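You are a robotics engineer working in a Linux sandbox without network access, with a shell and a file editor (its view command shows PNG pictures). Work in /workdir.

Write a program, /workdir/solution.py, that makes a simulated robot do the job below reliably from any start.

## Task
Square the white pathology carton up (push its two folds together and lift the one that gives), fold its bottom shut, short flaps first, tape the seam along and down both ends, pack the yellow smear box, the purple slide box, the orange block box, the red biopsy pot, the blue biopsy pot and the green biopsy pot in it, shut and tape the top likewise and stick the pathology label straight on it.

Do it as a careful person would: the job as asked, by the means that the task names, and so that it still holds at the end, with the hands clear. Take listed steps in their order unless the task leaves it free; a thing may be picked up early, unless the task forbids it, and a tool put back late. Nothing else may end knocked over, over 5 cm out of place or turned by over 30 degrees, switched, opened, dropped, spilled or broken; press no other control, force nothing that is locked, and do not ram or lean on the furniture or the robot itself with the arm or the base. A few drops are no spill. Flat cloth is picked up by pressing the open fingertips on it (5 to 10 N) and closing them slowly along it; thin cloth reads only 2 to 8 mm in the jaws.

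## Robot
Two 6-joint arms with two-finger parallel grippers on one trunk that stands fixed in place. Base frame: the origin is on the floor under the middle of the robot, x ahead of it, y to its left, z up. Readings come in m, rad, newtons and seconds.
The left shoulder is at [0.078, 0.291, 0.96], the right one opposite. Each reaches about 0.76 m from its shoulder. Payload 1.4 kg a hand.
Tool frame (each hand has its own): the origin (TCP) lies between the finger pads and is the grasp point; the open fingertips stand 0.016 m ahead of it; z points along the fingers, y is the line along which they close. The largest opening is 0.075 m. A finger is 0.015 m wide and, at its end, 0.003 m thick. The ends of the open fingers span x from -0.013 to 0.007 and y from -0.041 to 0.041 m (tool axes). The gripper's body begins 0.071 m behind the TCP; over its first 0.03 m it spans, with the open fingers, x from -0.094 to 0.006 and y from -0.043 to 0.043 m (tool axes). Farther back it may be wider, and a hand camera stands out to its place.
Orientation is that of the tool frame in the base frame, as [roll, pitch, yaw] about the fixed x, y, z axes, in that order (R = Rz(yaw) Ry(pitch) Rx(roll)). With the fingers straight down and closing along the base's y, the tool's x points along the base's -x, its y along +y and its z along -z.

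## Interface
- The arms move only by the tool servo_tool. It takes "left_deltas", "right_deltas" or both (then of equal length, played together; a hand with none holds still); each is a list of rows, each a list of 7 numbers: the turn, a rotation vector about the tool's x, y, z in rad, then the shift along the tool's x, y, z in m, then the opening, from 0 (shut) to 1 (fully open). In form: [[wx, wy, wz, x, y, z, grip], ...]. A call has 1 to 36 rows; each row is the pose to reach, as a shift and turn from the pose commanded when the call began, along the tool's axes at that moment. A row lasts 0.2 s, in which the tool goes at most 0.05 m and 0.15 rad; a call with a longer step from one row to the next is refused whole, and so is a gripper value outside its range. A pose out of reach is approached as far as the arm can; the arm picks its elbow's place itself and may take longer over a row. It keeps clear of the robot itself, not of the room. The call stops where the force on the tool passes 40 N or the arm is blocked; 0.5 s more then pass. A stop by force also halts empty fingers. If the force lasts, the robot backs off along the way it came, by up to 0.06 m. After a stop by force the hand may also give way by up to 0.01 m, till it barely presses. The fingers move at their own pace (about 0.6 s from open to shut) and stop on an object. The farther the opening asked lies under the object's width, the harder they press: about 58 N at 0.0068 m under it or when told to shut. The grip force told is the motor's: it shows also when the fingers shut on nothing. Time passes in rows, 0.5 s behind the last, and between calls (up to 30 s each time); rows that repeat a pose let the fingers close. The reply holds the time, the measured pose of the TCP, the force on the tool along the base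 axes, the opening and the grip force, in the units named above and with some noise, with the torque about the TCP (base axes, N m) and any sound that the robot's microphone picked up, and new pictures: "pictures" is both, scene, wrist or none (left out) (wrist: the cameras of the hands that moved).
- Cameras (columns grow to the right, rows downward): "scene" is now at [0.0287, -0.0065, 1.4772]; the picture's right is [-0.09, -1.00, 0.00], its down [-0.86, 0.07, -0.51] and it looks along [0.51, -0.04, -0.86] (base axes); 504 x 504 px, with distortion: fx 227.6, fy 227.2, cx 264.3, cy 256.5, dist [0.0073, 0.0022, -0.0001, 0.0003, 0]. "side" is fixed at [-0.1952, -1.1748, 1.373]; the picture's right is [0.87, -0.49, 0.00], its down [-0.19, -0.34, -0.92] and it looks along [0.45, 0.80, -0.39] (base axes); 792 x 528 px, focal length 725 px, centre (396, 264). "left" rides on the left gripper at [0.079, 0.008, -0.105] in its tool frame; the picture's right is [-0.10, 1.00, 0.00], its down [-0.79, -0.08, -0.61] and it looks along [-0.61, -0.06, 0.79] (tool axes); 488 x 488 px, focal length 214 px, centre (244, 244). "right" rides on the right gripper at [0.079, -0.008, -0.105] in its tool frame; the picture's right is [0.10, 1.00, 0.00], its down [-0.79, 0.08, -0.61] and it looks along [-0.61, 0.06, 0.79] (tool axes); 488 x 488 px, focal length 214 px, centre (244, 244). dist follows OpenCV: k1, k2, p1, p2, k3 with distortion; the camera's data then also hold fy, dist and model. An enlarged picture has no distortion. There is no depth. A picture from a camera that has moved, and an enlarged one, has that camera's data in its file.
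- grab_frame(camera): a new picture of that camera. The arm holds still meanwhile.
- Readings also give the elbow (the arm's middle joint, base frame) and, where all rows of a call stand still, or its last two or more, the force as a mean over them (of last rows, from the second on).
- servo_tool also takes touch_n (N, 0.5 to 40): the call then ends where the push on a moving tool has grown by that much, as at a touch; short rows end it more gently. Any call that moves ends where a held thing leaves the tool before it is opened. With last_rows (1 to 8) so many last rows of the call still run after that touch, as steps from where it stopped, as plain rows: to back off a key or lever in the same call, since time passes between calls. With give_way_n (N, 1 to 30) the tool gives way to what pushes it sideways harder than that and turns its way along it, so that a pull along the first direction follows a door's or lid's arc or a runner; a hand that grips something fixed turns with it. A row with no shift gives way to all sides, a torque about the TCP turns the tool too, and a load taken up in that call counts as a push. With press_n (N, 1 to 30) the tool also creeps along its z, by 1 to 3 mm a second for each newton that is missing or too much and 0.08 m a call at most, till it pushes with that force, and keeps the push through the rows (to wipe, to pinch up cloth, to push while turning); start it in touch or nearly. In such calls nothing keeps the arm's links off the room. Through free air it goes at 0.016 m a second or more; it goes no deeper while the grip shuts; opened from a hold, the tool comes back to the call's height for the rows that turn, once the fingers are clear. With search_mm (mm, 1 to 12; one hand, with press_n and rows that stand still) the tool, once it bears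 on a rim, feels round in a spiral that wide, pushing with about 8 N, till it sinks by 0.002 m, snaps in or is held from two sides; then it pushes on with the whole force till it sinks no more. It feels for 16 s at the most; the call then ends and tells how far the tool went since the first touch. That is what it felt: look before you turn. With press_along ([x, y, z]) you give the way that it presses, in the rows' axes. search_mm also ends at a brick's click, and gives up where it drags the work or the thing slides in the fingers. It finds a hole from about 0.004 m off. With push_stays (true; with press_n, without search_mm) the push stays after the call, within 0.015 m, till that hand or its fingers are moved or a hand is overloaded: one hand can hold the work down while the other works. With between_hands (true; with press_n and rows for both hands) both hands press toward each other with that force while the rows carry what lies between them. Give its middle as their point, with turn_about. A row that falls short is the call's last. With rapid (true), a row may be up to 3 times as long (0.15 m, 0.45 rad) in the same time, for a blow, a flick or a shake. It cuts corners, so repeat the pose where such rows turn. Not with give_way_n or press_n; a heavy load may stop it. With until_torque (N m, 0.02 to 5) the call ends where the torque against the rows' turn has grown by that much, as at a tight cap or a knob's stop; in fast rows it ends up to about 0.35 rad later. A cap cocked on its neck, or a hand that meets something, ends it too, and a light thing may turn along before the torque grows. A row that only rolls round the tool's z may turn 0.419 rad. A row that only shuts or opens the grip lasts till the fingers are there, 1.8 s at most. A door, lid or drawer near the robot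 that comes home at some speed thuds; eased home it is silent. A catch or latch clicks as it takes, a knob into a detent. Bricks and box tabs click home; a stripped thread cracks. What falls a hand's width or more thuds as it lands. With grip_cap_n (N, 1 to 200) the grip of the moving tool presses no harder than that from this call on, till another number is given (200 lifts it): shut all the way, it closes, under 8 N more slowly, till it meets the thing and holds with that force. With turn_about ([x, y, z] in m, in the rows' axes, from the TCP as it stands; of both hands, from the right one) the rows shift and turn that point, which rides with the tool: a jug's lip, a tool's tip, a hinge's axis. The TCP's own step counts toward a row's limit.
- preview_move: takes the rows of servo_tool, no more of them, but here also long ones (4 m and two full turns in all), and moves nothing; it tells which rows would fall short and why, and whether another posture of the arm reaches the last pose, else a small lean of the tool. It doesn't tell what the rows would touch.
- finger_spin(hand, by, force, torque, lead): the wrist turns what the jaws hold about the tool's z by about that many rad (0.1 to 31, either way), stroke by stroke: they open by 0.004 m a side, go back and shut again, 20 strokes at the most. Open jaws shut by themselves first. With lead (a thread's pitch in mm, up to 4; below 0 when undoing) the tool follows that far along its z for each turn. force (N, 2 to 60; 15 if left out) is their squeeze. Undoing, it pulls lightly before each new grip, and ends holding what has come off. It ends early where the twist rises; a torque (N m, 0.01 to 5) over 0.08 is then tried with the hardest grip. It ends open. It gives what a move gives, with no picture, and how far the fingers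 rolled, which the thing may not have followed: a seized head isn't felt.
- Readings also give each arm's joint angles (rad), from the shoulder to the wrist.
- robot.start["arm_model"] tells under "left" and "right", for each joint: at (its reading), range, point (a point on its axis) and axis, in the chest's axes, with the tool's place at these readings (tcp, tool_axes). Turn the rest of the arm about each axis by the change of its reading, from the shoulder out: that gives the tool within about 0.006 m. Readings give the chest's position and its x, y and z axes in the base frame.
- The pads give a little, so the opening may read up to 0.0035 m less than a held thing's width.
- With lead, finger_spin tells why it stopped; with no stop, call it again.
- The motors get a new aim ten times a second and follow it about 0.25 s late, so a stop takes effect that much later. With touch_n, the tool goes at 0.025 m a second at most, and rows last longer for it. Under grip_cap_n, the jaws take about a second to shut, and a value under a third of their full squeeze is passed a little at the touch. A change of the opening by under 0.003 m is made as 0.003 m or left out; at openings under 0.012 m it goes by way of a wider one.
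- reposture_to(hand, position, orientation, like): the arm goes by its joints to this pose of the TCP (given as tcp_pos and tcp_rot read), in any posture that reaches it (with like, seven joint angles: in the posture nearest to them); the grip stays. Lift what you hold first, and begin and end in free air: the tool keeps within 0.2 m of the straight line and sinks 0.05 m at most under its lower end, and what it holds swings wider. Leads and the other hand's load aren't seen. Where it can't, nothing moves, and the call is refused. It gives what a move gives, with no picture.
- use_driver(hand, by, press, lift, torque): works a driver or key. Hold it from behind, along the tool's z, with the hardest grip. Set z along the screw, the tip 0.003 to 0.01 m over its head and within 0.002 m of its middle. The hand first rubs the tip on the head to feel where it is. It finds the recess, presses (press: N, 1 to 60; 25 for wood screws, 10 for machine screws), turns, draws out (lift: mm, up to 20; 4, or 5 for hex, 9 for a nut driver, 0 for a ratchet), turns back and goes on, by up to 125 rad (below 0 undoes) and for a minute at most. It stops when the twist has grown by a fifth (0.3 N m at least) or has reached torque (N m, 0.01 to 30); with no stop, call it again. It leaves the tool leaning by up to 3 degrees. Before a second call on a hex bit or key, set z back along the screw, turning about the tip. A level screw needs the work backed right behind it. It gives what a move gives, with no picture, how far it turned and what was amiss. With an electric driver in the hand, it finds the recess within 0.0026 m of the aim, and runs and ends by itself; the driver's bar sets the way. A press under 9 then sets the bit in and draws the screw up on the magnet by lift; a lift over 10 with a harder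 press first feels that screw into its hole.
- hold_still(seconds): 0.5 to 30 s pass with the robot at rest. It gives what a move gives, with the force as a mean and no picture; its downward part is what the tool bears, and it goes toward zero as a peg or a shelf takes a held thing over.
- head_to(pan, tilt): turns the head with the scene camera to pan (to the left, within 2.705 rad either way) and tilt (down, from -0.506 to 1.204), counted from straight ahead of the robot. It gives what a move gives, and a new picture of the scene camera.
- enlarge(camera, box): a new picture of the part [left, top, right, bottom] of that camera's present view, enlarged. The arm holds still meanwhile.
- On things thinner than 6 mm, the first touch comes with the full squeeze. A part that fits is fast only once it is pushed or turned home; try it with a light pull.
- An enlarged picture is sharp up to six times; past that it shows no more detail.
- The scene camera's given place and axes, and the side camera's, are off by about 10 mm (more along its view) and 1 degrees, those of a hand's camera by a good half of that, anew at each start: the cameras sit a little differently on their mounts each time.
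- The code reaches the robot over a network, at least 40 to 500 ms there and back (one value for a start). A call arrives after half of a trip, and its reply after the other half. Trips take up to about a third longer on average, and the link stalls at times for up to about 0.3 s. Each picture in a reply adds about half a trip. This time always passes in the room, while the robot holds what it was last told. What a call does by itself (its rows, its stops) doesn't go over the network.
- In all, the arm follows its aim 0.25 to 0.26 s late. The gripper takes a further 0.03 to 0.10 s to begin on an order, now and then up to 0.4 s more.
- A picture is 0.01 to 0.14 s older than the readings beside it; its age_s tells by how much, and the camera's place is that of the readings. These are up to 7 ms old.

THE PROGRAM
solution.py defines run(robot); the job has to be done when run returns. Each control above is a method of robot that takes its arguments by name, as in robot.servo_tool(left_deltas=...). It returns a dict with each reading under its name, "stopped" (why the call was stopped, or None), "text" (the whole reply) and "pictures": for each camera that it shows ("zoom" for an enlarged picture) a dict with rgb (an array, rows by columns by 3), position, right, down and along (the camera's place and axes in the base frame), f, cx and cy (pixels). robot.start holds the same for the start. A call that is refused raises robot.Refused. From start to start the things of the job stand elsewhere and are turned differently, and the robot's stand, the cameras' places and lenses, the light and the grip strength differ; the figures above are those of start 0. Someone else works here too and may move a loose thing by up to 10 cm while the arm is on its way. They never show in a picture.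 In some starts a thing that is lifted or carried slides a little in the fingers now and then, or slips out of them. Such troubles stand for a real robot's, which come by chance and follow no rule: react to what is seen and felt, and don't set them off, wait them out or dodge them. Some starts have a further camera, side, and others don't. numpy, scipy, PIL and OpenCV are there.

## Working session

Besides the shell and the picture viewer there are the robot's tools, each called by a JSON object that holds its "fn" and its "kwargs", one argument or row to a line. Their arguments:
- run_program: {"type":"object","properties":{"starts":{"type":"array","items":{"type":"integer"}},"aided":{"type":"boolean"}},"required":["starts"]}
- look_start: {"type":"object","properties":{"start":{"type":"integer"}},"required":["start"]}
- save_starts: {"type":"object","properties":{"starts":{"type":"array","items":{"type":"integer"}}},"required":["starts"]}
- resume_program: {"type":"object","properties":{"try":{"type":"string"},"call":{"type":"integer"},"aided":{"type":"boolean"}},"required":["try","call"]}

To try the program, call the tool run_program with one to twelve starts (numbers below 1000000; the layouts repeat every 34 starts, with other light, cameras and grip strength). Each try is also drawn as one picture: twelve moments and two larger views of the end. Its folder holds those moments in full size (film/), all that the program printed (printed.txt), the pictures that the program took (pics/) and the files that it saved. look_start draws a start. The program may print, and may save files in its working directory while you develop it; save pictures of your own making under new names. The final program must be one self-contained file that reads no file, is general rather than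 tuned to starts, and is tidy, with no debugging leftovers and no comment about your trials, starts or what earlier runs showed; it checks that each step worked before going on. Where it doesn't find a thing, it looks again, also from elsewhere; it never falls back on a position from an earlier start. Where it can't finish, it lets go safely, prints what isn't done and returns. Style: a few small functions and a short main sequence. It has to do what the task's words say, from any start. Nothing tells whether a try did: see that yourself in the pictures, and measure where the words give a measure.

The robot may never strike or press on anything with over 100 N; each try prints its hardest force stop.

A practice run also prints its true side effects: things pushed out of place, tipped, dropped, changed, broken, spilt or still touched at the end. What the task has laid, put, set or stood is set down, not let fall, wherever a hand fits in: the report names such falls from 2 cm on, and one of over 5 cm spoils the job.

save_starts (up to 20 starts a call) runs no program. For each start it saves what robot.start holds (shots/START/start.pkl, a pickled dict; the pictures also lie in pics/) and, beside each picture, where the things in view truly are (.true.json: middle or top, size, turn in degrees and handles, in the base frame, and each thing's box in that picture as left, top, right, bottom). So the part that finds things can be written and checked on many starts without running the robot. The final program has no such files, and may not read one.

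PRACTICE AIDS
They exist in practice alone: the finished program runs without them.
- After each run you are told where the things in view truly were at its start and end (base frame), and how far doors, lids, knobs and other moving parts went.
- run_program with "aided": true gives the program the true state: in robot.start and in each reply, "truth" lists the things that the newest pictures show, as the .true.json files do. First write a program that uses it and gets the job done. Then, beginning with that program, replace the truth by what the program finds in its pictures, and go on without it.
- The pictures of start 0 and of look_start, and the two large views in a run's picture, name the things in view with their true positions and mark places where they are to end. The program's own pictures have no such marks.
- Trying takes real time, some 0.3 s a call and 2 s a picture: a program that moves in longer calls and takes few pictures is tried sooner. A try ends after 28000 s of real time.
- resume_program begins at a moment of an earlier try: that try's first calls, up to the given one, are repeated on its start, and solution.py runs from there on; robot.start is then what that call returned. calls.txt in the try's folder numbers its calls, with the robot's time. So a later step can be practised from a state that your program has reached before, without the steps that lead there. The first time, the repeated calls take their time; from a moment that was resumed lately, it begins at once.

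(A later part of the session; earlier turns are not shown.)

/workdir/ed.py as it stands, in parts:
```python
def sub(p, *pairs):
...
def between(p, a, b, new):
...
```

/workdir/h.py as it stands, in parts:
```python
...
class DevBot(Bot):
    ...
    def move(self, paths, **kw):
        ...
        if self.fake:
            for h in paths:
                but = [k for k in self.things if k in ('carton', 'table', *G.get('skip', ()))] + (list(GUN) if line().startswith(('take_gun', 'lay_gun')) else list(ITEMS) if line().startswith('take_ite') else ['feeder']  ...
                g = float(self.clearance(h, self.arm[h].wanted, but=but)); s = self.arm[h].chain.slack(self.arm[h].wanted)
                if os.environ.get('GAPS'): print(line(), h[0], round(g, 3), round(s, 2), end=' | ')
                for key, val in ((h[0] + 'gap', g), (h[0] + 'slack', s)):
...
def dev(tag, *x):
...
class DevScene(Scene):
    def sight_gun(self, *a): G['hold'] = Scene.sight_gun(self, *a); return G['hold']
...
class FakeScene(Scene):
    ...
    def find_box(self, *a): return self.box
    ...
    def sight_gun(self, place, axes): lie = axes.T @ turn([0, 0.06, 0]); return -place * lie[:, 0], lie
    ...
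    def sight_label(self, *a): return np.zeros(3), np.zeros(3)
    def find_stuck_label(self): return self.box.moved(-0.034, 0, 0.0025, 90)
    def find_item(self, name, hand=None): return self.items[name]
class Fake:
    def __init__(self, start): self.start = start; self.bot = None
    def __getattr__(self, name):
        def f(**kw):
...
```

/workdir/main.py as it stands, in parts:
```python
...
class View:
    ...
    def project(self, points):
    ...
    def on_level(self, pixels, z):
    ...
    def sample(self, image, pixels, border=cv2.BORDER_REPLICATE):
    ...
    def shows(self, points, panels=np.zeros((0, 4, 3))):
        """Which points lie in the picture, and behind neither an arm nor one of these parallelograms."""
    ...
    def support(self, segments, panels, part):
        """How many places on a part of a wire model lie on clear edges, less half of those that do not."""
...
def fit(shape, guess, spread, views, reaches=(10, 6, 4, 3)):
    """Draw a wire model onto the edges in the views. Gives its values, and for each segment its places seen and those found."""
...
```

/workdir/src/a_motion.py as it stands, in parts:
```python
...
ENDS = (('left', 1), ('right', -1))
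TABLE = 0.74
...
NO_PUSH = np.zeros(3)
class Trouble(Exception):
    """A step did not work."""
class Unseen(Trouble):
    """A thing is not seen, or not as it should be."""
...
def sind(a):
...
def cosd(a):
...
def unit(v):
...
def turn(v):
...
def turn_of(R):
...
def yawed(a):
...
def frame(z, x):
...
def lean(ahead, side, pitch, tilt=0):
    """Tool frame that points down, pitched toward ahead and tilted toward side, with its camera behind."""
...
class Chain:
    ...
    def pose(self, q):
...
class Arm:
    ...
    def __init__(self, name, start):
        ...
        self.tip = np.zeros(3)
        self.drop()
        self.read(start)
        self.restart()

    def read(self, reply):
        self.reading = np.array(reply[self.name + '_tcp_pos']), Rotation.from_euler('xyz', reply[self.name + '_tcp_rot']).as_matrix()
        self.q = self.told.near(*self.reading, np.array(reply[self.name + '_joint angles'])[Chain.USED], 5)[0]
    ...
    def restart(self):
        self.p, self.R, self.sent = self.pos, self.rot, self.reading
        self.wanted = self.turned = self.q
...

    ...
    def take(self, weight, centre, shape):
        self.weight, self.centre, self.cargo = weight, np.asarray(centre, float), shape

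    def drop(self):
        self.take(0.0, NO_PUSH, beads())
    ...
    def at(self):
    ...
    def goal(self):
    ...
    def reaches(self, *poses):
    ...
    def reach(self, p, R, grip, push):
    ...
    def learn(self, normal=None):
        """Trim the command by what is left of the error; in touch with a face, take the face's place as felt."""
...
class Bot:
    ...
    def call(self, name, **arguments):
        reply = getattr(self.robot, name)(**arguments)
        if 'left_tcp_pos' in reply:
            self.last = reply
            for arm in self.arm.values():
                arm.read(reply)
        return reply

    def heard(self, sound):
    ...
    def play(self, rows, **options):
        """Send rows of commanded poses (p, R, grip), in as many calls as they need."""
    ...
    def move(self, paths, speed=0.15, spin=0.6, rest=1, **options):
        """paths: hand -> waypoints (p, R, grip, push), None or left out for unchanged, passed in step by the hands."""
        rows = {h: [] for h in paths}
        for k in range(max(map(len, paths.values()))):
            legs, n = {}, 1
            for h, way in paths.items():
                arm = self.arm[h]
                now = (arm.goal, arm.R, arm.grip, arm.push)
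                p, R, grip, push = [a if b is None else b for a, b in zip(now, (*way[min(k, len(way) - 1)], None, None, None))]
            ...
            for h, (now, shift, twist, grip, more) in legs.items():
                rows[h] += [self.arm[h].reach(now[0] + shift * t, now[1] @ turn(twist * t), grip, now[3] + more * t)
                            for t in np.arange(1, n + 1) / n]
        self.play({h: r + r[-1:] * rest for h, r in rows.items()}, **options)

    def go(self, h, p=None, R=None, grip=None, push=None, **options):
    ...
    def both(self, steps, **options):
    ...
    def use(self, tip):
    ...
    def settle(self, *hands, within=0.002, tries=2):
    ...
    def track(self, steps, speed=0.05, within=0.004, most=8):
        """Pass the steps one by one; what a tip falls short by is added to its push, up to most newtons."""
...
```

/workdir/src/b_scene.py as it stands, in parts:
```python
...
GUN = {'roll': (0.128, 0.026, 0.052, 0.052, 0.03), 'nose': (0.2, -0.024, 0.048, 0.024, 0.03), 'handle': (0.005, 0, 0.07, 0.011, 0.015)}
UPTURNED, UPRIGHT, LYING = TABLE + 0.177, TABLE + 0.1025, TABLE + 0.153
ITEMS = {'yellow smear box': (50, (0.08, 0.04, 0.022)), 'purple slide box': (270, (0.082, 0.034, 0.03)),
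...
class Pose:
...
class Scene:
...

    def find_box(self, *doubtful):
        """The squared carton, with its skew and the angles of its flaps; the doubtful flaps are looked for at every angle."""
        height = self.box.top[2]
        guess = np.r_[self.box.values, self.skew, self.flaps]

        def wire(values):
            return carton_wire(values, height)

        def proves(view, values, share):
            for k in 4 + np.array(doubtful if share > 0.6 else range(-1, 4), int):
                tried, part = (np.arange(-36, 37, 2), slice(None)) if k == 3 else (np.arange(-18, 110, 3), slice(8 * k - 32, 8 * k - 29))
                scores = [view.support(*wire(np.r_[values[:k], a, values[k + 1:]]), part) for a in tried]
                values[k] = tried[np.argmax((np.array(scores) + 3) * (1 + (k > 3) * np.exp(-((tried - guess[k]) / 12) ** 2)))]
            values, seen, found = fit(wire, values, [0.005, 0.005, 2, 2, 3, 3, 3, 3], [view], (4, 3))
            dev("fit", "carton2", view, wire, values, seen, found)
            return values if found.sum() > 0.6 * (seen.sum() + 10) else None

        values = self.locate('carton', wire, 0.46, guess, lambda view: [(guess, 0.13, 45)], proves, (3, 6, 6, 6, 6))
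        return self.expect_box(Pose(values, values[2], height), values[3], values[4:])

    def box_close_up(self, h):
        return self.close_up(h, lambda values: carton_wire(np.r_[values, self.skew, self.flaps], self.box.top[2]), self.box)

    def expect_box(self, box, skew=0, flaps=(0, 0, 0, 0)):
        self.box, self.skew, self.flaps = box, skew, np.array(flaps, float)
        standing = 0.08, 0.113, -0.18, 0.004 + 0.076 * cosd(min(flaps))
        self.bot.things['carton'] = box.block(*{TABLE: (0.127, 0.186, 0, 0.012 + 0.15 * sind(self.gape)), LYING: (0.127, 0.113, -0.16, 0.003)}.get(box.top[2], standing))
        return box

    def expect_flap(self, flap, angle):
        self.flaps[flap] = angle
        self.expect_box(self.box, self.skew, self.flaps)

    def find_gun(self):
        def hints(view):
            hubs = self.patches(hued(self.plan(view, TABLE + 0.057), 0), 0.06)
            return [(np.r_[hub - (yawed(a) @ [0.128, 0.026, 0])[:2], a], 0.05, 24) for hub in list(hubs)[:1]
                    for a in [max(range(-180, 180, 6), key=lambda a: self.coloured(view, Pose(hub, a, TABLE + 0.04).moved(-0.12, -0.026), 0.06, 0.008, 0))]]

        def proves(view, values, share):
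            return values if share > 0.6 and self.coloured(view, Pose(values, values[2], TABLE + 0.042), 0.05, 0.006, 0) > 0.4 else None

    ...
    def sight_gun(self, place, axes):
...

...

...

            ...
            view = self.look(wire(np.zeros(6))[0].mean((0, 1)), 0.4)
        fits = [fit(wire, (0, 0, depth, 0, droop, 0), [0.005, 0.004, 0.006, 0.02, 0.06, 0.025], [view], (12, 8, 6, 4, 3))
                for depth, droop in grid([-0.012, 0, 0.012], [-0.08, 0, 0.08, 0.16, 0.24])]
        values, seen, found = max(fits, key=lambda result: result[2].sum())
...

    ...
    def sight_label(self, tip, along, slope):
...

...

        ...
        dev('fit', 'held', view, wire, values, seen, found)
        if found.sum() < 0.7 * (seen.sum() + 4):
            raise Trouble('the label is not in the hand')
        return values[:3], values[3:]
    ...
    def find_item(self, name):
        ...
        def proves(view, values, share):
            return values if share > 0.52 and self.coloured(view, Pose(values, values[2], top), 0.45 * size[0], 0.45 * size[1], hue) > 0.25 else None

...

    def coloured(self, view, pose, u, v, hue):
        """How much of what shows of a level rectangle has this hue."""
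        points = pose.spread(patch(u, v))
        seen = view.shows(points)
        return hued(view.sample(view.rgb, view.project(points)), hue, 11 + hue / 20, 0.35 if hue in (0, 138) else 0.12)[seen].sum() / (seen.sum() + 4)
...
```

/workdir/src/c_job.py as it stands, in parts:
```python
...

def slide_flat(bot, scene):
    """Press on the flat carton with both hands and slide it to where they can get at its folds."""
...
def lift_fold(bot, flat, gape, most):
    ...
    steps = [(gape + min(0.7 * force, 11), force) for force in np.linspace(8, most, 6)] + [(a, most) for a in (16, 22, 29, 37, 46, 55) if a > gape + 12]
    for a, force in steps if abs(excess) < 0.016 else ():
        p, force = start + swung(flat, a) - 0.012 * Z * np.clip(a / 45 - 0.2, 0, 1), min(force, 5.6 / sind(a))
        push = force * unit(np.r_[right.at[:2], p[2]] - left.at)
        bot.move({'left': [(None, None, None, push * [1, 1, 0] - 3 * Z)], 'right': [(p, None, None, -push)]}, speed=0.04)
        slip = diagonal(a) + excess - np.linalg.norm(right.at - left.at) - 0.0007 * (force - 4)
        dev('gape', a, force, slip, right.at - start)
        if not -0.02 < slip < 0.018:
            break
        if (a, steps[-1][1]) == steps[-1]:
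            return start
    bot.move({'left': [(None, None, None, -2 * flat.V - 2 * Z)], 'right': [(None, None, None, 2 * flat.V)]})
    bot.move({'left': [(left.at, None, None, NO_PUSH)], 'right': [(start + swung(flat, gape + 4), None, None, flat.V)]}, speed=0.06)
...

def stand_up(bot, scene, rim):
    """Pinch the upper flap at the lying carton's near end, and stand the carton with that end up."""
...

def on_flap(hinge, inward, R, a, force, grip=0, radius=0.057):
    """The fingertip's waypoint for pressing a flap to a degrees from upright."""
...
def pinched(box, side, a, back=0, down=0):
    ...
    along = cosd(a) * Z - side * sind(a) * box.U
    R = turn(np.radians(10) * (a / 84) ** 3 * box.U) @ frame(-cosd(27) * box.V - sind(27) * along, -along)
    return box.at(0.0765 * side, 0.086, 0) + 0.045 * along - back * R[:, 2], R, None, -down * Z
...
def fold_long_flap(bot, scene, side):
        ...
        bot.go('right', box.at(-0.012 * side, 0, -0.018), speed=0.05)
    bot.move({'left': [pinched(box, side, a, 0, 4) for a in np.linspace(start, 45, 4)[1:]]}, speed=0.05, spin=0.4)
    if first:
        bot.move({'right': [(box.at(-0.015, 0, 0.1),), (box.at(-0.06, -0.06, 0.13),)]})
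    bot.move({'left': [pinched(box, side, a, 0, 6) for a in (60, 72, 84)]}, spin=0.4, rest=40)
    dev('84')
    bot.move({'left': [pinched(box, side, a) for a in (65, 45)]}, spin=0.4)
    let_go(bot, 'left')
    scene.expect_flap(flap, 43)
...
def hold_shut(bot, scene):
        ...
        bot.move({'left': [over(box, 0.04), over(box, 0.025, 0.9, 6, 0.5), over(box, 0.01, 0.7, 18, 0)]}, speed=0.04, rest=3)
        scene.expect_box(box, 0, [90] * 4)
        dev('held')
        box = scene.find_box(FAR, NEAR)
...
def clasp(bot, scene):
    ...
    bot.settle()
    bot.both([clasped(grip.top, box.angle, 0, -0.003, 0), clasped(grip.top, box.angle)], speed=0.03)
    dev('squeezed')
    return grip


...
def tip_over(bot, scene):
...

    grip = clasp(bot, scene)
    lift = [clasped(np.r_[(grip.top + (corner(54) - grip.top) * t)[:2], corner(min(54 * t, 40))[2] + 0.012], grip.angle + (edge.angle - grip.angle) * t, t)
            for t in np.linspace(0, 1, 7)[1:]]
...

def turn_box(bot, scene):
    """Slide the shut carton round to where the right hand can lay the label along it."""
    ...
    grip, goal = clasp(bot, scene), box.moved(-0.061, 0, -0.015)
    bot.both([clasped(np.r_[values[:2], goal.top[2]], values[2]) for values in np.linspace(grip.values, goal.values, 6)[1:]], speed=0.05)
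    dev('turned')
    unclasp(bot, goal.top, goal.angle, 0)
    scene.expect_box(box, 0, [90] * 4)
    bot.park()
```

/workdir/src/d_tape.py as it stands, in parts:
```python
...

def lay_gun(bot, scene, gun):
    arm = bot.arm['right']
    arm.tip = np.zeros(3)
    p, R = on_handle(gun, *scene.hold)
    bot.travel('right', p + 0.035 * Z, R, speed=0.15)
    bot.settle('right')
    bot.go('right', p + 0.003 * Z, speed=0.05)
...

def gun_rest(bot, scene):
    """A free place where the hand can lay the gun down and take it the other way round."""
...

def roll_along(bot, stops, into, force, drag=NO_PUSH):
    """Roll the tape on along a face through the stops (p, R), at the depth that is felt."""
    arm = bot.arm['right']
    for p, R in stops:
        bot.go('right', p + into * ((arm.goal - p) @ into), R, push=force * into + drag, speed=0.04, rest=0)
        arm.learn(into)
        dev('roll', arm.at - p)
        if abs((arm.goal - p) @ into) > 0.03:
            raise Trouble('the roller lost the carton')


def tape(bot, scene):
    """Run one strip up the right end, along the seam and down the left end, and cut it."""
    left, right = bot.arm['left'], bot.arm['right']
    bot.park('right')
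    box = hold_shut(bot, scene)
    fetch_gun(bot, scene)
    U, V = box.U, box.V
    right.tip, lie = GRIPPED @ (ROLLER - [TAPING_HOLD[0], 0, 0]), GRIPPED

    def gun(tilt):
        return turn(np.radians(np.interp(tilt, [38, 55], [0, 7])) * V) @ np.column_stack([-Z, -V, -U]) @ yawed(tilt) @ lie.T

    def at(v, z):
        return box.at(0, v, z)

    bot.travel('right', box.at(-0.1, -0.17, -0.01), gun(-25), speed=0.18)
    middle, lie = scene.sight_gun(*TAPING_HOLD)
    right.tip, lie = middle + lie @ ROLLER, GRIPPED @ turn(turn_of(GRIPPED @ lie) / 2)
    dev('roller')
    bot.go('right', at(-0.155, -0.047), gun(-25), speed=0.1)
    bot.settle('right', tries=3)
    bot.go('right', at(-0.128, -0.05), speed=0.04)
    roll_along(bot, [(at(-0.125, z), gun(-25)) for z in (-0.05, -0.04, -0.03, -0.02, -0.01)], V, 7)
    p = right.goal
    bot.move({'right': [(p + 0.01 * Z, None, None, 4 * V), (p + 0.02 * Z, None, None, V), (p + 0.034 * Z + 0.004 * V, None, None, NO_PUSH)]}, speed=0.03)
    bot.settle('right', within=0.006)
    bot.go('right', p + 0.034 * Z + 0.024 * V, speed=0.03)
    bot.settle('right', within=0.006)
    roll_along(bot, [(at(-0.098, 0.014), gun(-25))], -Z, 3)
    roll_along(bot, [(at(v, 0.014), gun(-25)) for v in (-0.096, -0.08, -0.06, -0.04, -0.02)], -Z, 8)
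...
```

```bash
cd /workdir && cp -r src old_src13 && python - <<'E'
from ed import *
# ---- motion
sub('src/a_motion.py',
("""        self.drop()
        self.read(start)
        self.restart()
""","""        self.read(start)
        self.sent = self.reading
        self.restart()
        self.drop()
"""),
("self.p, self.R, self.sent = self.pos, self.rot, self.reading","self.p, self.R = self.pos, self.rot"),
("""        self.weight, self.centre, self.cargo = weight, np.asarray(centre, float), shape
""","""        self.weight, self.centre, self.cargo = weight, np.asarray(centre, float), shape
        self.source, self.span = (self.p, self.R), self.width
"""),
("""        reply = getattr(self.robot, name)(**arguments)
""","""        try:
            reply = getattr(self.robot, name)(**arguments)
        except self.robot.Refused as refusal:
            raise Trouble(str(refusal)) from refusal
"""),
("""        rows = {h: [] for h in paths}
        for k in range(max(map(len, paths.values()))):
            legs, n = {}, 1
            for h, way in paths.items():
                arm = self.arm[h]
""","""        rows, arms = {h: [] for h in paths}, {h: copy.copy(self.arm[h]) for h in paths}
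        for k in range(max(map(len, paths.values()))):
            legs, n = {}, 1
            for h, way in paths.items():
                arm = arms[h]
"""),
("rows[h] += [self.arm[h].reach(","rows[h] += [arms[h].reach("),
("""        self.play({h: r + r[-1:] * rest for h, r in rows.items()}, **options)
""","""        for h in paths:
            vars(self.arm[h]).update(vars(arms[h]))
        self.play({h: r + r[-1:] * rest for h, r in rows.items()}, **options)
"""))
sub('h.py',("class Fake:\n","class Fake:\n    class Refused(Exception): pass\n"))
# ---- scene
between('src/b_scene.py',"    def find_box(self, *doubtful):","    def box_close_up(self, h):",'''    def find_box(self, *doubtful):
        """The squared carton, with its skew and the angles of its flaps; the doubtful flaps are looked for at every angle."""
        height = self.box.top[2]
        guess = np.r_[self.box.values, self.skew, self.flaps]

        def wire(values):
            return carton_wire(values, height)

        def hints(view):
            middles = [view.on_level(view.project(np.r_[p, TABLE]), (height + TABLE) / 2 + 0.02)
                       for p in self.patches(pale(self.plan(view, TABLE)) & (self.free > 0), 0.2)]
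            return [(np.r_[p[:2], guess[2:]], 0.08, 87) for p in middles[:2]] + [(guess, 0.11, 45)]

        def proves(view, values, share):
            for k in 4 + np.array(doubtful if share > 0.6 else range(-1, 4), int):
                tried = np.arange(-36, 37, 2) if k == 3 else np.arange(-18, 20 if height == LYING else 110, 3)
                part = slice(None) if k == 3 else slice(8 * k - 32, 8 * k - 29)
                scores = [view.support(*wire(np.r_[values[:k], a, values[k + 1:]]), part) for a in tried]
                values[k] = tried[np.argmax((np.array(scores) + 3) * (1 + (k > 3) * np.exp(-((tried - guess[k]) / 12) ** 2)))]
            values, seen, found = fit(wire, values, [0.005, 0.005, 2, 2, 3, 3, 3, 3], [view], (4, 3))
            dev("fit", "carton2", view, wire, values, seen, found)
            return values if found.sum() > 0.6 * (seen.sum() + 10) else None

        values = self.locate('carton', wire, 0.46, guess, hints, proves, (3, 6, 6, 6, 6))
        return self.expect_box(Pose(values, values[2], height), values[3], values[4:])

    def shows_box(self, box, flaps):
        """Whether the carton is found this way up, with its flaps about so."""
        self.expect_box(box, 0, flaps)
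        with contextlib.suppress(Unseen):
            self.find_box()
            return np.abs(self.flaps - flaps).max() < 35
        return False

    def shows_tape(self):
        """Whether tape lies along the seam and down the end that faces the camera."""
        box = self.find_box()
        view, across = self.look(box.top, 0.4), [-0.012, 0, 0.012]
        parts = grid(across, np.linspace(-0.1, 0.1, 21), [0.003]), grid(across, [0.112], np.linspace(-0.025, -0.006, 8))
        shares = [self.coloured(view, box.spread(points), TAPE_HUE) for points in parts]
        dev('tape', view, shares)
        return shares[0] > 0.75 and shares[1] > 0.5

''')
sub('src/b_scene.py',
("""    def coloured(self, view, pose, u, v, hue):
        \"\"\"How much of what shows of a level rectangle has this hue.\"\"\"
        points = pose.spread(patch(u, v))
""","""    def coloured(self, view, points, hue):
        \"\"\"How many of the points that show have this hue.\"\"\"
"""),
("self.coloured(view, Pose(hub, a, TABLE + 0.04).moved(-0.12, -0.026), 0.06, 0.008, 0)","self.coloured(view, Pose(hub, a, TABLE + 0.04).spread(patch(0.06, 0.008) - [0.12, 0.026, 0]), 0)"),
("self.coloured(view, Pose(values, values[2], TABLE + 0.042), 0.05, 0.006, 0)","self.coloured(view, Pose(values, values[2], TABLE + 0.042).spread(patch(0.05, 0.006)), 0)"),
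("self.coloured(view, Pose(values, values[2], top), 0.45 * size[0], 0.45 * size[1], hue)","self.coloured(view, Pose(values, values[2], top).spread(0.45 * patch(*size[:2])), hue)"),
("UPTURNED, UPRIGHT, LYING =","TAPE_HUE = 30\nUPTURNED, UPRIGHT, LYING ="),
("""    def find_stuck_label(self):""","""    def shows_label(self):
        \"\"\"Whether the label lies on its feeder.\"\"\"
        view, points = self.look(self.label.top, 0.3), self.label.spread(patch(0.04, 0.03))
        white = view.sample(view.rgb, view.project(points))[view.shows(points)].min(-1) > 110
        dev('say', 'white', white.sum(), len(white))
        return white.sum() > 0.4 * (len(white) + 4)

    def find_stuck_label(self):"""),
("""        if found.sum() < 0.7 * (seen.sum() + 4):
            raise Trouble('the label is not in the hand')""","""        if found.sum() < 0.7 * (seen.sum() + 4):
            raise Unseen('the label is not seen in the hand')"""),
("for depth, droop in grid([-0.012, 0, 0.012], [-0.08, 0, 0.08, 0.16, 0.24])]","for along, depth, droop in grid([-0.012, 0, 0.012], [-0.02, -0.007, 0.007, 0.02], [-0.05, 0.08, 0.2])]"),
("fits = [fit(wire, (0, 0, depth, 0, droop, 0),","fits = [fit(wire, (along, 0, depth, 0, droop, 0),"))
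# ---- carton
between('src/c_job.py',"def stand_up(bot, scene, rim):","def on_flap(",'''def overturn(bot, scene, move, goal):
    """Make a move that is to leave the carton at the goal with its open end showing, and see which way up it is then."""
    before = scene.box, scene.flaps
    try:
        move()
    except Trouble as trouble:
        dev('retry', trouble)
        withdraw(bot)
    scene.expect_box(goal)
    bot.park()
    if not scene.shows_box(goal, np.zeros(4)):
        scene.shows_box(*before)
        raise Trouble('the carton has not turned over')


def stand_up(bot, scene, rim):
    """Pinch the upper flap at the lying carton's near end, and stand the carton with that end up."""
    box = scene.spot(FOLDING.raised(rim), swing=15)

    def way(tube, side, pitch, skew):
        def across(U, pitch):
            return frame(sind(pitch) * U - cosd(pitch) * Z, side * np.cross(Z, U))

        def tilted(a, up):
            tall = rim - TABLE + 0.068
            return box.at(0.153 * cosd(a) - tall * sind(a) - 0.0765, 0, TABLE - rim + tall * cosd(a) + 0.153 * sind(a) + up), across(box.U, 25 + 0.25 * a)

        R = across(tube.U, pitch)
        p = tube.at(-0.0505, 0, 0) - 0.056 * R[:, 2]
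        low, inward = p - 0.044 * cosd(pitch) * Z, 0.4 * side * max(-side * p[1], 0) * np.array([0, 1, 0])
        poses = [(low - 0.05 * tube.U, R), (low, R), (p, R), (p + 0.11 * Z + inward, R), tilted(20, 0.03), tilted(20, -0.002)]
        return [(p, R @ turn([0, np.radians(skew), 0])) for p, R in poses + [tilted(a, -0.005) for a in (15, 8, 0)]]

    def carry():
        holds = [(h, side, pitch, skew) for skew in (0, 20, -20) for pitch in (55, 42, 68) for h, side in ENDS[::-1]]
        merits = [min(0.008, bot.leeway(h, way(scene.box, *hold), 1, ['carton'])) - k / 5000 for k, (h, *hold) in enumerate(holds)]
        h, *hold = holds[np.argmax(merits)]
        dev('stand', h, hold, max(merits))
        arm = bot.arm[h]
        poses = way(approach(bot, scene.find_box, lambda tube: {h: (*way(tube, *hold)[0], 1)}, known=scene.box), *hold)
        bot.move({h: poses[1:3]}, speed=0.06)
        bot.go(h, grip=0, rest=7, grip_cap_n=20)
        bot.move({h: poses[3:5]}, speed=0.12)
        dev('carried')
        bot.move({h: poses[5:6]}, speed=0.04)
        bot.go(h, grip=0.4, rest=2, grip_cap_n=200)
        bot.move({h: poses[6:]}, speed=0.06)
        bot.go(h, arm.goal - 0.06 * arm.R[:, 2], grip=0.6)

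    bot.use(np.zeros(3))
    scene.find_box()
    overturn(bot, scene, carry, box)


''')
sub('src/c_job.py',
("frame(-cosd(27) * box.V - sind(27) * along, -along)","frame(-cosd(20) * box.V - sind(20) * along, -along)"),
("""    bot.move({'left': [pinched(box, side, a, 0, 4) for a in np.linspace(start, 45, 4)[1:]]}, speed=0.05, spin=0.4)
    if first:
        bot.move({'right': [(box.at(-0.015, 0, 0.1),), (box.at(-0.06, -0.06, 0.13),)]})
    bot.move({'left': [pinched(box, side, a, 0, 6) for a in (60, 72, 84)]}, spin=0.4, rest=40)
    dev('84')
    bot.move({'left': [pinched(box, side, a) for a in (65, 45)]}, spin=0.4)
""","""    with contextlib.suppress(Stopped):
        bot.move({'left': [pinched(box, side, a, 0, 4) for a in np.linspace(start, 45, 4)[1:]]}, speed=0.05, spin=0.4)
    if first:
        bot.move({'right': [(box.at(-0.015, 0, 0.1),), (box.at(-0.06, -0.06, 0.13),)]})
    with contextlib.suppress(Stopped):
        bot.move({'left': [pinched(box, side, a, 0, 6) for a in (60, 72, 84)]}, spin=0.4, rest=40)
    dev('84')
    bot.move({'left': [pinched(box, side, a) for a in (65, 45)]}, spin=0.4)
"""),
("""    for a, force in steps if abs(excess) < 0.016 else ():
        p, force = start + swung(flat, a) - 0.012 * Z * np.clip(a / 45 - 0.2, 0, 1), min(force, 5.6 / sind(a))
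        push = force * unit(np.r_[right.at[:2], p[2]] - left.at)
        bot.move({'left': [(None, None, None, push * [1, 1, 0] - 3 * Z)], 'right': [(p, None, None, -push)]}, speed=0.04)
        slip = diagonal(a) + excess - np.linalg.norm(right.at - left.at) - 0.0007 * (force - 4)
        dev('gape', a, force, slip, right.at - start)
        if not -0.02 < slip < 0.018:
            break
        if (a, steps[-1][1]) == steps[-1]:
            return start
""","""
    def gives(a, force):
        p = start + swung(flat, a) - 0.012 * Z * np.clip(a / 45 - 0.2, 0, 1)
        push = force * unit(np.r_[right.at[:2], p[2]] - left.at)
        bot.move({'left': [(None, None, None, push * [1, 1, 0] - 3 * Z)], 'right': [(p, None, None, -push)]}, speed=0.04)
        slip = diagonal(a) + excess - np.linalg.norm(right.at - left.at) - 0.0007 * (force - 4)
        dev('gape', a, force, slip, right.at - start)
        return -0.02 < slip < 0.018

    if abs(excess) < 0.016 and all(gives(a, min(force, 5.6 / sind(a))) for a, force in steps):
        return start
"""),
("""    bot.both([clasped(grip.top, box.angle, 0, -0.003, 0), clasped(grip.top, box.angle)], speed=0.03)
    dev('squeezed')
    return grip
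""","""    carry_clasped(bot, [clasped(grip.top, box.angle, 0, -0.003, 0), clasped(grip.top, box.angle)], 0.03)
    dev('squeezed')
    return grip


def carry_clasped(bot, steps, speed=0.05):
    bot.both(steps, speed=speed)
    dev('say', 'clasp', np.linalg.norm(bot.arm['left'].at - bot.arm['right'].at))
    if np.linalg.norm(bot.arm['left'].at - bot.arm['right'].at) < 0.2:
        raise Trouble('the carton is not between the hands')
"""))
between('src/c_job.py',"    grip = clasp(bot, scene)\n    lift =","def turn_box(",'''    def carry():
        grip = clasp(bot, scene)
        lift = [clasped(np.r_[(grip.top + (corner(54) - grip.top) * t)[:2], corner(min(54 * t, 40))[2] + 0.012],
                        grip.angle + (edge.angle - grip.angle) * t, t) for t in np.linspace(0, 1, 7)[1:]]
        carry_clasped(bot, lift[:2])
        carry_clasped(bot, lift[2:])
        dev('hanging')
        bot.both([clasped(corner(a), edge.angle, 1) for a in range(54, 91, 9)], speed=0.05)
        dev('tipped')
        unclasp(bot, corner(90), edge.angle, 1)

    overturn(bot, scene, carry, tube)


''')
sub('src/c_job.py',("""    bot.both([clasped(np.r_[values[:2], goal.top[2]], values[2]) for values in np.linspace(grip.values, goal.values, 6)[1:]], speed=0.05)
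""","""    carry_clasped(bot, [clasped(np.r_[values[:2], goal.top[2]], values[2]) for values in np.linspace(grip.values, goal.values, 6)[1:]])
"""),("""    scene.expect_box(box, 0, [90] * 4)
    bot.park()""" + "\n" if False else """    unclasp(bot, goal.top, goal.angle, 0)
    scene.expect_box(box, 0, [90] * 4)
    bot.park()
""","""    unclasp(bot, goal.top, goal.angle, 0)
    scene.expect_box(box, 0, [90] * 4)
    bot.park()
    if scene.find_box().off(box) > 0.06:
        raise Trouble('the carton is not turned for the label')
"""),
("""def slide_flat(bot, scene):""",'''def put_down(bot, h, p, R, grip):
    """Set what a hand holds down, with the tool at this pose, and let go of it."""
    arm = bot.arm[h]
    arm.tip = np.zeros(3)
    bot.travel(h, p + 0.035 * Z, R, speed=0.15)
    bot.settle(h)
    bot.go(h, p + 0.003 * Z, speed=0.05)
    arm.drop()
    bot.move({h: [(p,), (p,), (p, R, grip), (p,), (p,), (p + 0.06 * Z,)]}, grip_cap_n=200)


def withdraw(bot):
    """Lift what is held, stop pressing, let go, put the held things back and bring the hands aside."""
    for h, arm in sorted(bot.arm.items(), key=lambda item: -item[1].weight):
        arm.restart()
        if not arm.holds(arm.span):
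            arm.drop()
        bot.go(h, grip=arm.grip if arm.weight else max(arm.grip, 0.3), rest=3, grip_cap_n=None if arm.weight else 200)
        for step in [0.035 * Z] * 4 if arm.weight else [0.004 * Z - 0.02 * arm.R[:, 2]] * 3:
            with contextlib.suppress(NoWay):
                bot.go(h, arm.goal + step, speed=0.08, rest=0)
    bot.park()
    for h, arm in bot.arm.items():
        if arm.weight:
            put_down(bot, h, *arm.source, min(1, (arm.span + 0.025) / 0.075))
    bot.park()


def persist(bot, step, tries=3):
    """Do a step; when it does not work, withdraw and begin it again."""
    for attempt in range(tries):
        bot.tries = attempt
        try:
            return step()
        except Trouble as trouble:
            dev('retry', trouble)
            with contextlib.suppress(Trouble):
                withdraw(bot)
            if attempt == tries - 1:
                raise


def slide_flat(bot, scene):'''))
sub('src/c_job.py',("bot.go(h, grip=arm.grip if arm.weight else max(arm.grip, 0.3), rest=3, grip_cap_n=None if arm.weight else 200)","if not arm.weight:\n            bot.go(h, grip=max(arm.grip, 0.3), rest=3, grip_cap_n=200)"))
# ---- tape
between('src/d_tape.py',"def lay_gun(","def gun_rest(",'''def lay_gun(bot, scene, gun):
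    put_down(bot, 'right', *on_handle(gun, *scene.hold), 0.8)
    scene.expect_gun(gun)


''')
between('src/d_tape.py',"def roll_along(","XXXX",'''def roll_along(bot, stops, into, force, drag=NO_PUSH):
    """Roll the tape on along a face through the stops (p, R), at the depth that is felt."""
    arm = bot.arm['right']
    for p, R in stops:
        bot.go('right', p + into * ((arm.goal - p) @ into), R, push=force * into + drag, speed=0.04, rest=0)
        arm.learn(into)
        dev('roll', arm.at - p)
        if abs((arm.goal - p) @ into) > 0.035:
            raise Trouble('the roller lost the carton')


def tape_up(bot, box, gun):
    """Roll the tape up the right end and over its edge."""
    right, V = bot.arm['right'], box.V
    bot.go('right', box.at(0, -0.155, -0.047), gun(-25), speed=0.1)
    bot.settle('right', tries=3)
    bot.go('right', box.at(0, -0.128, -0.05), speed=0.04)
    roll_along(bot, [(box.at(0, -0.125, z), gun(-25)) for z in (-0.05, -0.04, -0.03, -0.02, -0.01)], V, 7)
    p = right.goal
    bot.move({'right': [(p + 0.01 * Z, None, None, 4 * V), (p + 0.02 * Z, None, None, V), (p + 0.034 * Z + 0.004 * V, None, None, NO_PUSH)]}, speed=0.03)
    bot.settle('right', within=0.006)
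    bot.go('right', p + 0.034 * Z + 0.024 * V, speed=0.03)
    bot.settle('right', within=0.006)


def tape_along(bot, box, gun):
    """Roll the tape along the seam; half way, the left fingers make room and hold the carton by its far flap."""
    left, askew = bot.arm['left'], box.moved(0, 0, 0, -18)
    roll_along(bot, [(box.at(0, -0.098, 0.014), gun(-25))], -Z, 3)
    roll_along(bot, [(box.at(0, v, 0.014), gun(-25)) for v in (-0.096, -0.08, -0.06, -0.04, -0.02)], -Z, 8)
    bot.move({'left': [(None, None, None, NO_PUSH), (left.goal + 0.025 * Z,), (box.at(0.063, 0.05, 0.03), lean(-askew.V, askew.U, 56, -45), 0),
                       (box.at(0.063, 0.05, 0.015),)]}, speed=0.08)
    bot.settle('left')
    bot.move({'left': [(box.at(0.063, 0.05, 0.003),), (None, None, None, -18 * Z)]}, speed=0.04)
    dev('beside')
    roll_along(bot, [(box.at(0, v, 0.014), gun(tilt)) for v, tilt in ((0, -20), (0.02, -10), (0.04, 0), (0.06, 15), (0.08, 28), (0.098, 38))], -Z, 8)


def tape_down(bot, box, gun):
    """Take the roller round the left edge, roll the tape down that end and tilt the blade onto it."""
    right, V = bot.arm['right'], box.V
    p = right.goal
    steep = max(tilt for tilt in (46, 50, 54, 58) if tilt == 46 or right.reaches(*[(box.at(0, v, z), gun(tilt)) for v, z in ((0.11, -0.065), (0.13, -0.02))]))
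    dev('say', 'steep', steep)
    bot.move({'right': [(p + 0.008 * V, None, None, -3 * Z), (p + 0.02 * V, None, None, NO_PUSH)]}, speed=0.03, rest=0)
    for beyond in (0.035, 0.047, 0.059):
        bot.go('right', p + beyond * V - 0.006 * Z, gun(46), push=NO_PUSH, speed=0.03)
        bot.track([{'right': (p + beyond * V - 0.032 * Z, gun(steep), None, NO_PUSH)}], speed=0.03, within=0.003, most=3)
        dev('roll', right.at - right.goal)
        if right.at[2] < p[2] - 0.02:
            break
    down = right.goal[2] - box.top[2]
    bot.go('left', push=4 * V - 18 * Z)
    roll_along(bot, [(box.at(0, 0.125, down), gun(steep))], -V, 2, -1.5 * Z)
    roll_along(bot, [(box.at(0, 0.125, down - z), gun(steep)) for z in (0, 0.01, 0.02, 0.03, 0.04)], -V, 6, -1.5 * Z)
    dev('rolled')
    for tilt in (48, 40, 32, 24):
        bot.go('right', R=gun(tilt), push=-4 * V, spin=0.3)
        dev('cut', tilt)
        if bot.heard('snap'):
            break
    bot.move({'right': [(None, None, None, NO_PUSH), (right.goal + 0.02 * V, gun(42)), (right.goal + 0.02 * V + 0.1 * Z, gun(20))]}, speed=0.08)
    dev('taped')


def tape(bot, scene):
    """Run one strip up the right end, along the seam and down the left end, and cut it."""
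    left, right = bot.arm['left'], bot.arm['right']

    def gun(tilt):
        return turn(np.radians(np.interp(tilt, [38, 55], [0, 7])) * box.V) @ np.column_stack([-Z, -box.V, -box.U]) @ yawed(tilt) @ lie.T

    shift_box(bot, scene, TAPING, 0.04)
    bot.park('right')
    box = hold_shut(bot, scene)
    fetch_gun(bot, scene)
    right.tip, lie = GRIPPED @ (ROLLER - [TAPING_HOLD[0], 0, 0]), GRIPPED
    bot.travel('right', box.at(-0.1, -0.17, -0.01), gun(-25), speed=0.18)
    middle, lie = scene.sight_gun(*TAPING_HOLD)
    right.tip, lie = middle + lie @ ROLLER, GRIPPED @ turn(turn_of(GRIPPED @ lie) / 2)
    dev('roller')
    for part in (tape_up, tape_along, tape_down):
        part(bot, box, gun)
    scene.expect_box(box, 0, [90] * 4)
    bot.move({'left': [(None, None, None, NO_PUSH), (left.goal + 0.04 * (Z + box.U),)]})
    bot.park('left')
    lay_gun(bot, scene, scene.rest)
    bot.park()
    if not scene.shows_tape():
        raise Trouble('the tape does not lie along the seam and down the end')
''') if False else None
E
cat ed.py
```

```text
def sub(p, *pairs):
    p='/workdir/'+p; s=open(p).read()
    for a,b in pairs:
        assert a in s, (p,a)
        s=s.replace(a,b)
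    open(p,'w').write(s)
def between(p, a, b, new):
    p='/workdir/'+p; s=open(p).read(); i=s.index(a); j=s.index(b,i+1) if b else len(s)
    open(p,'w').write(s[:i]+new+s[j:])
```

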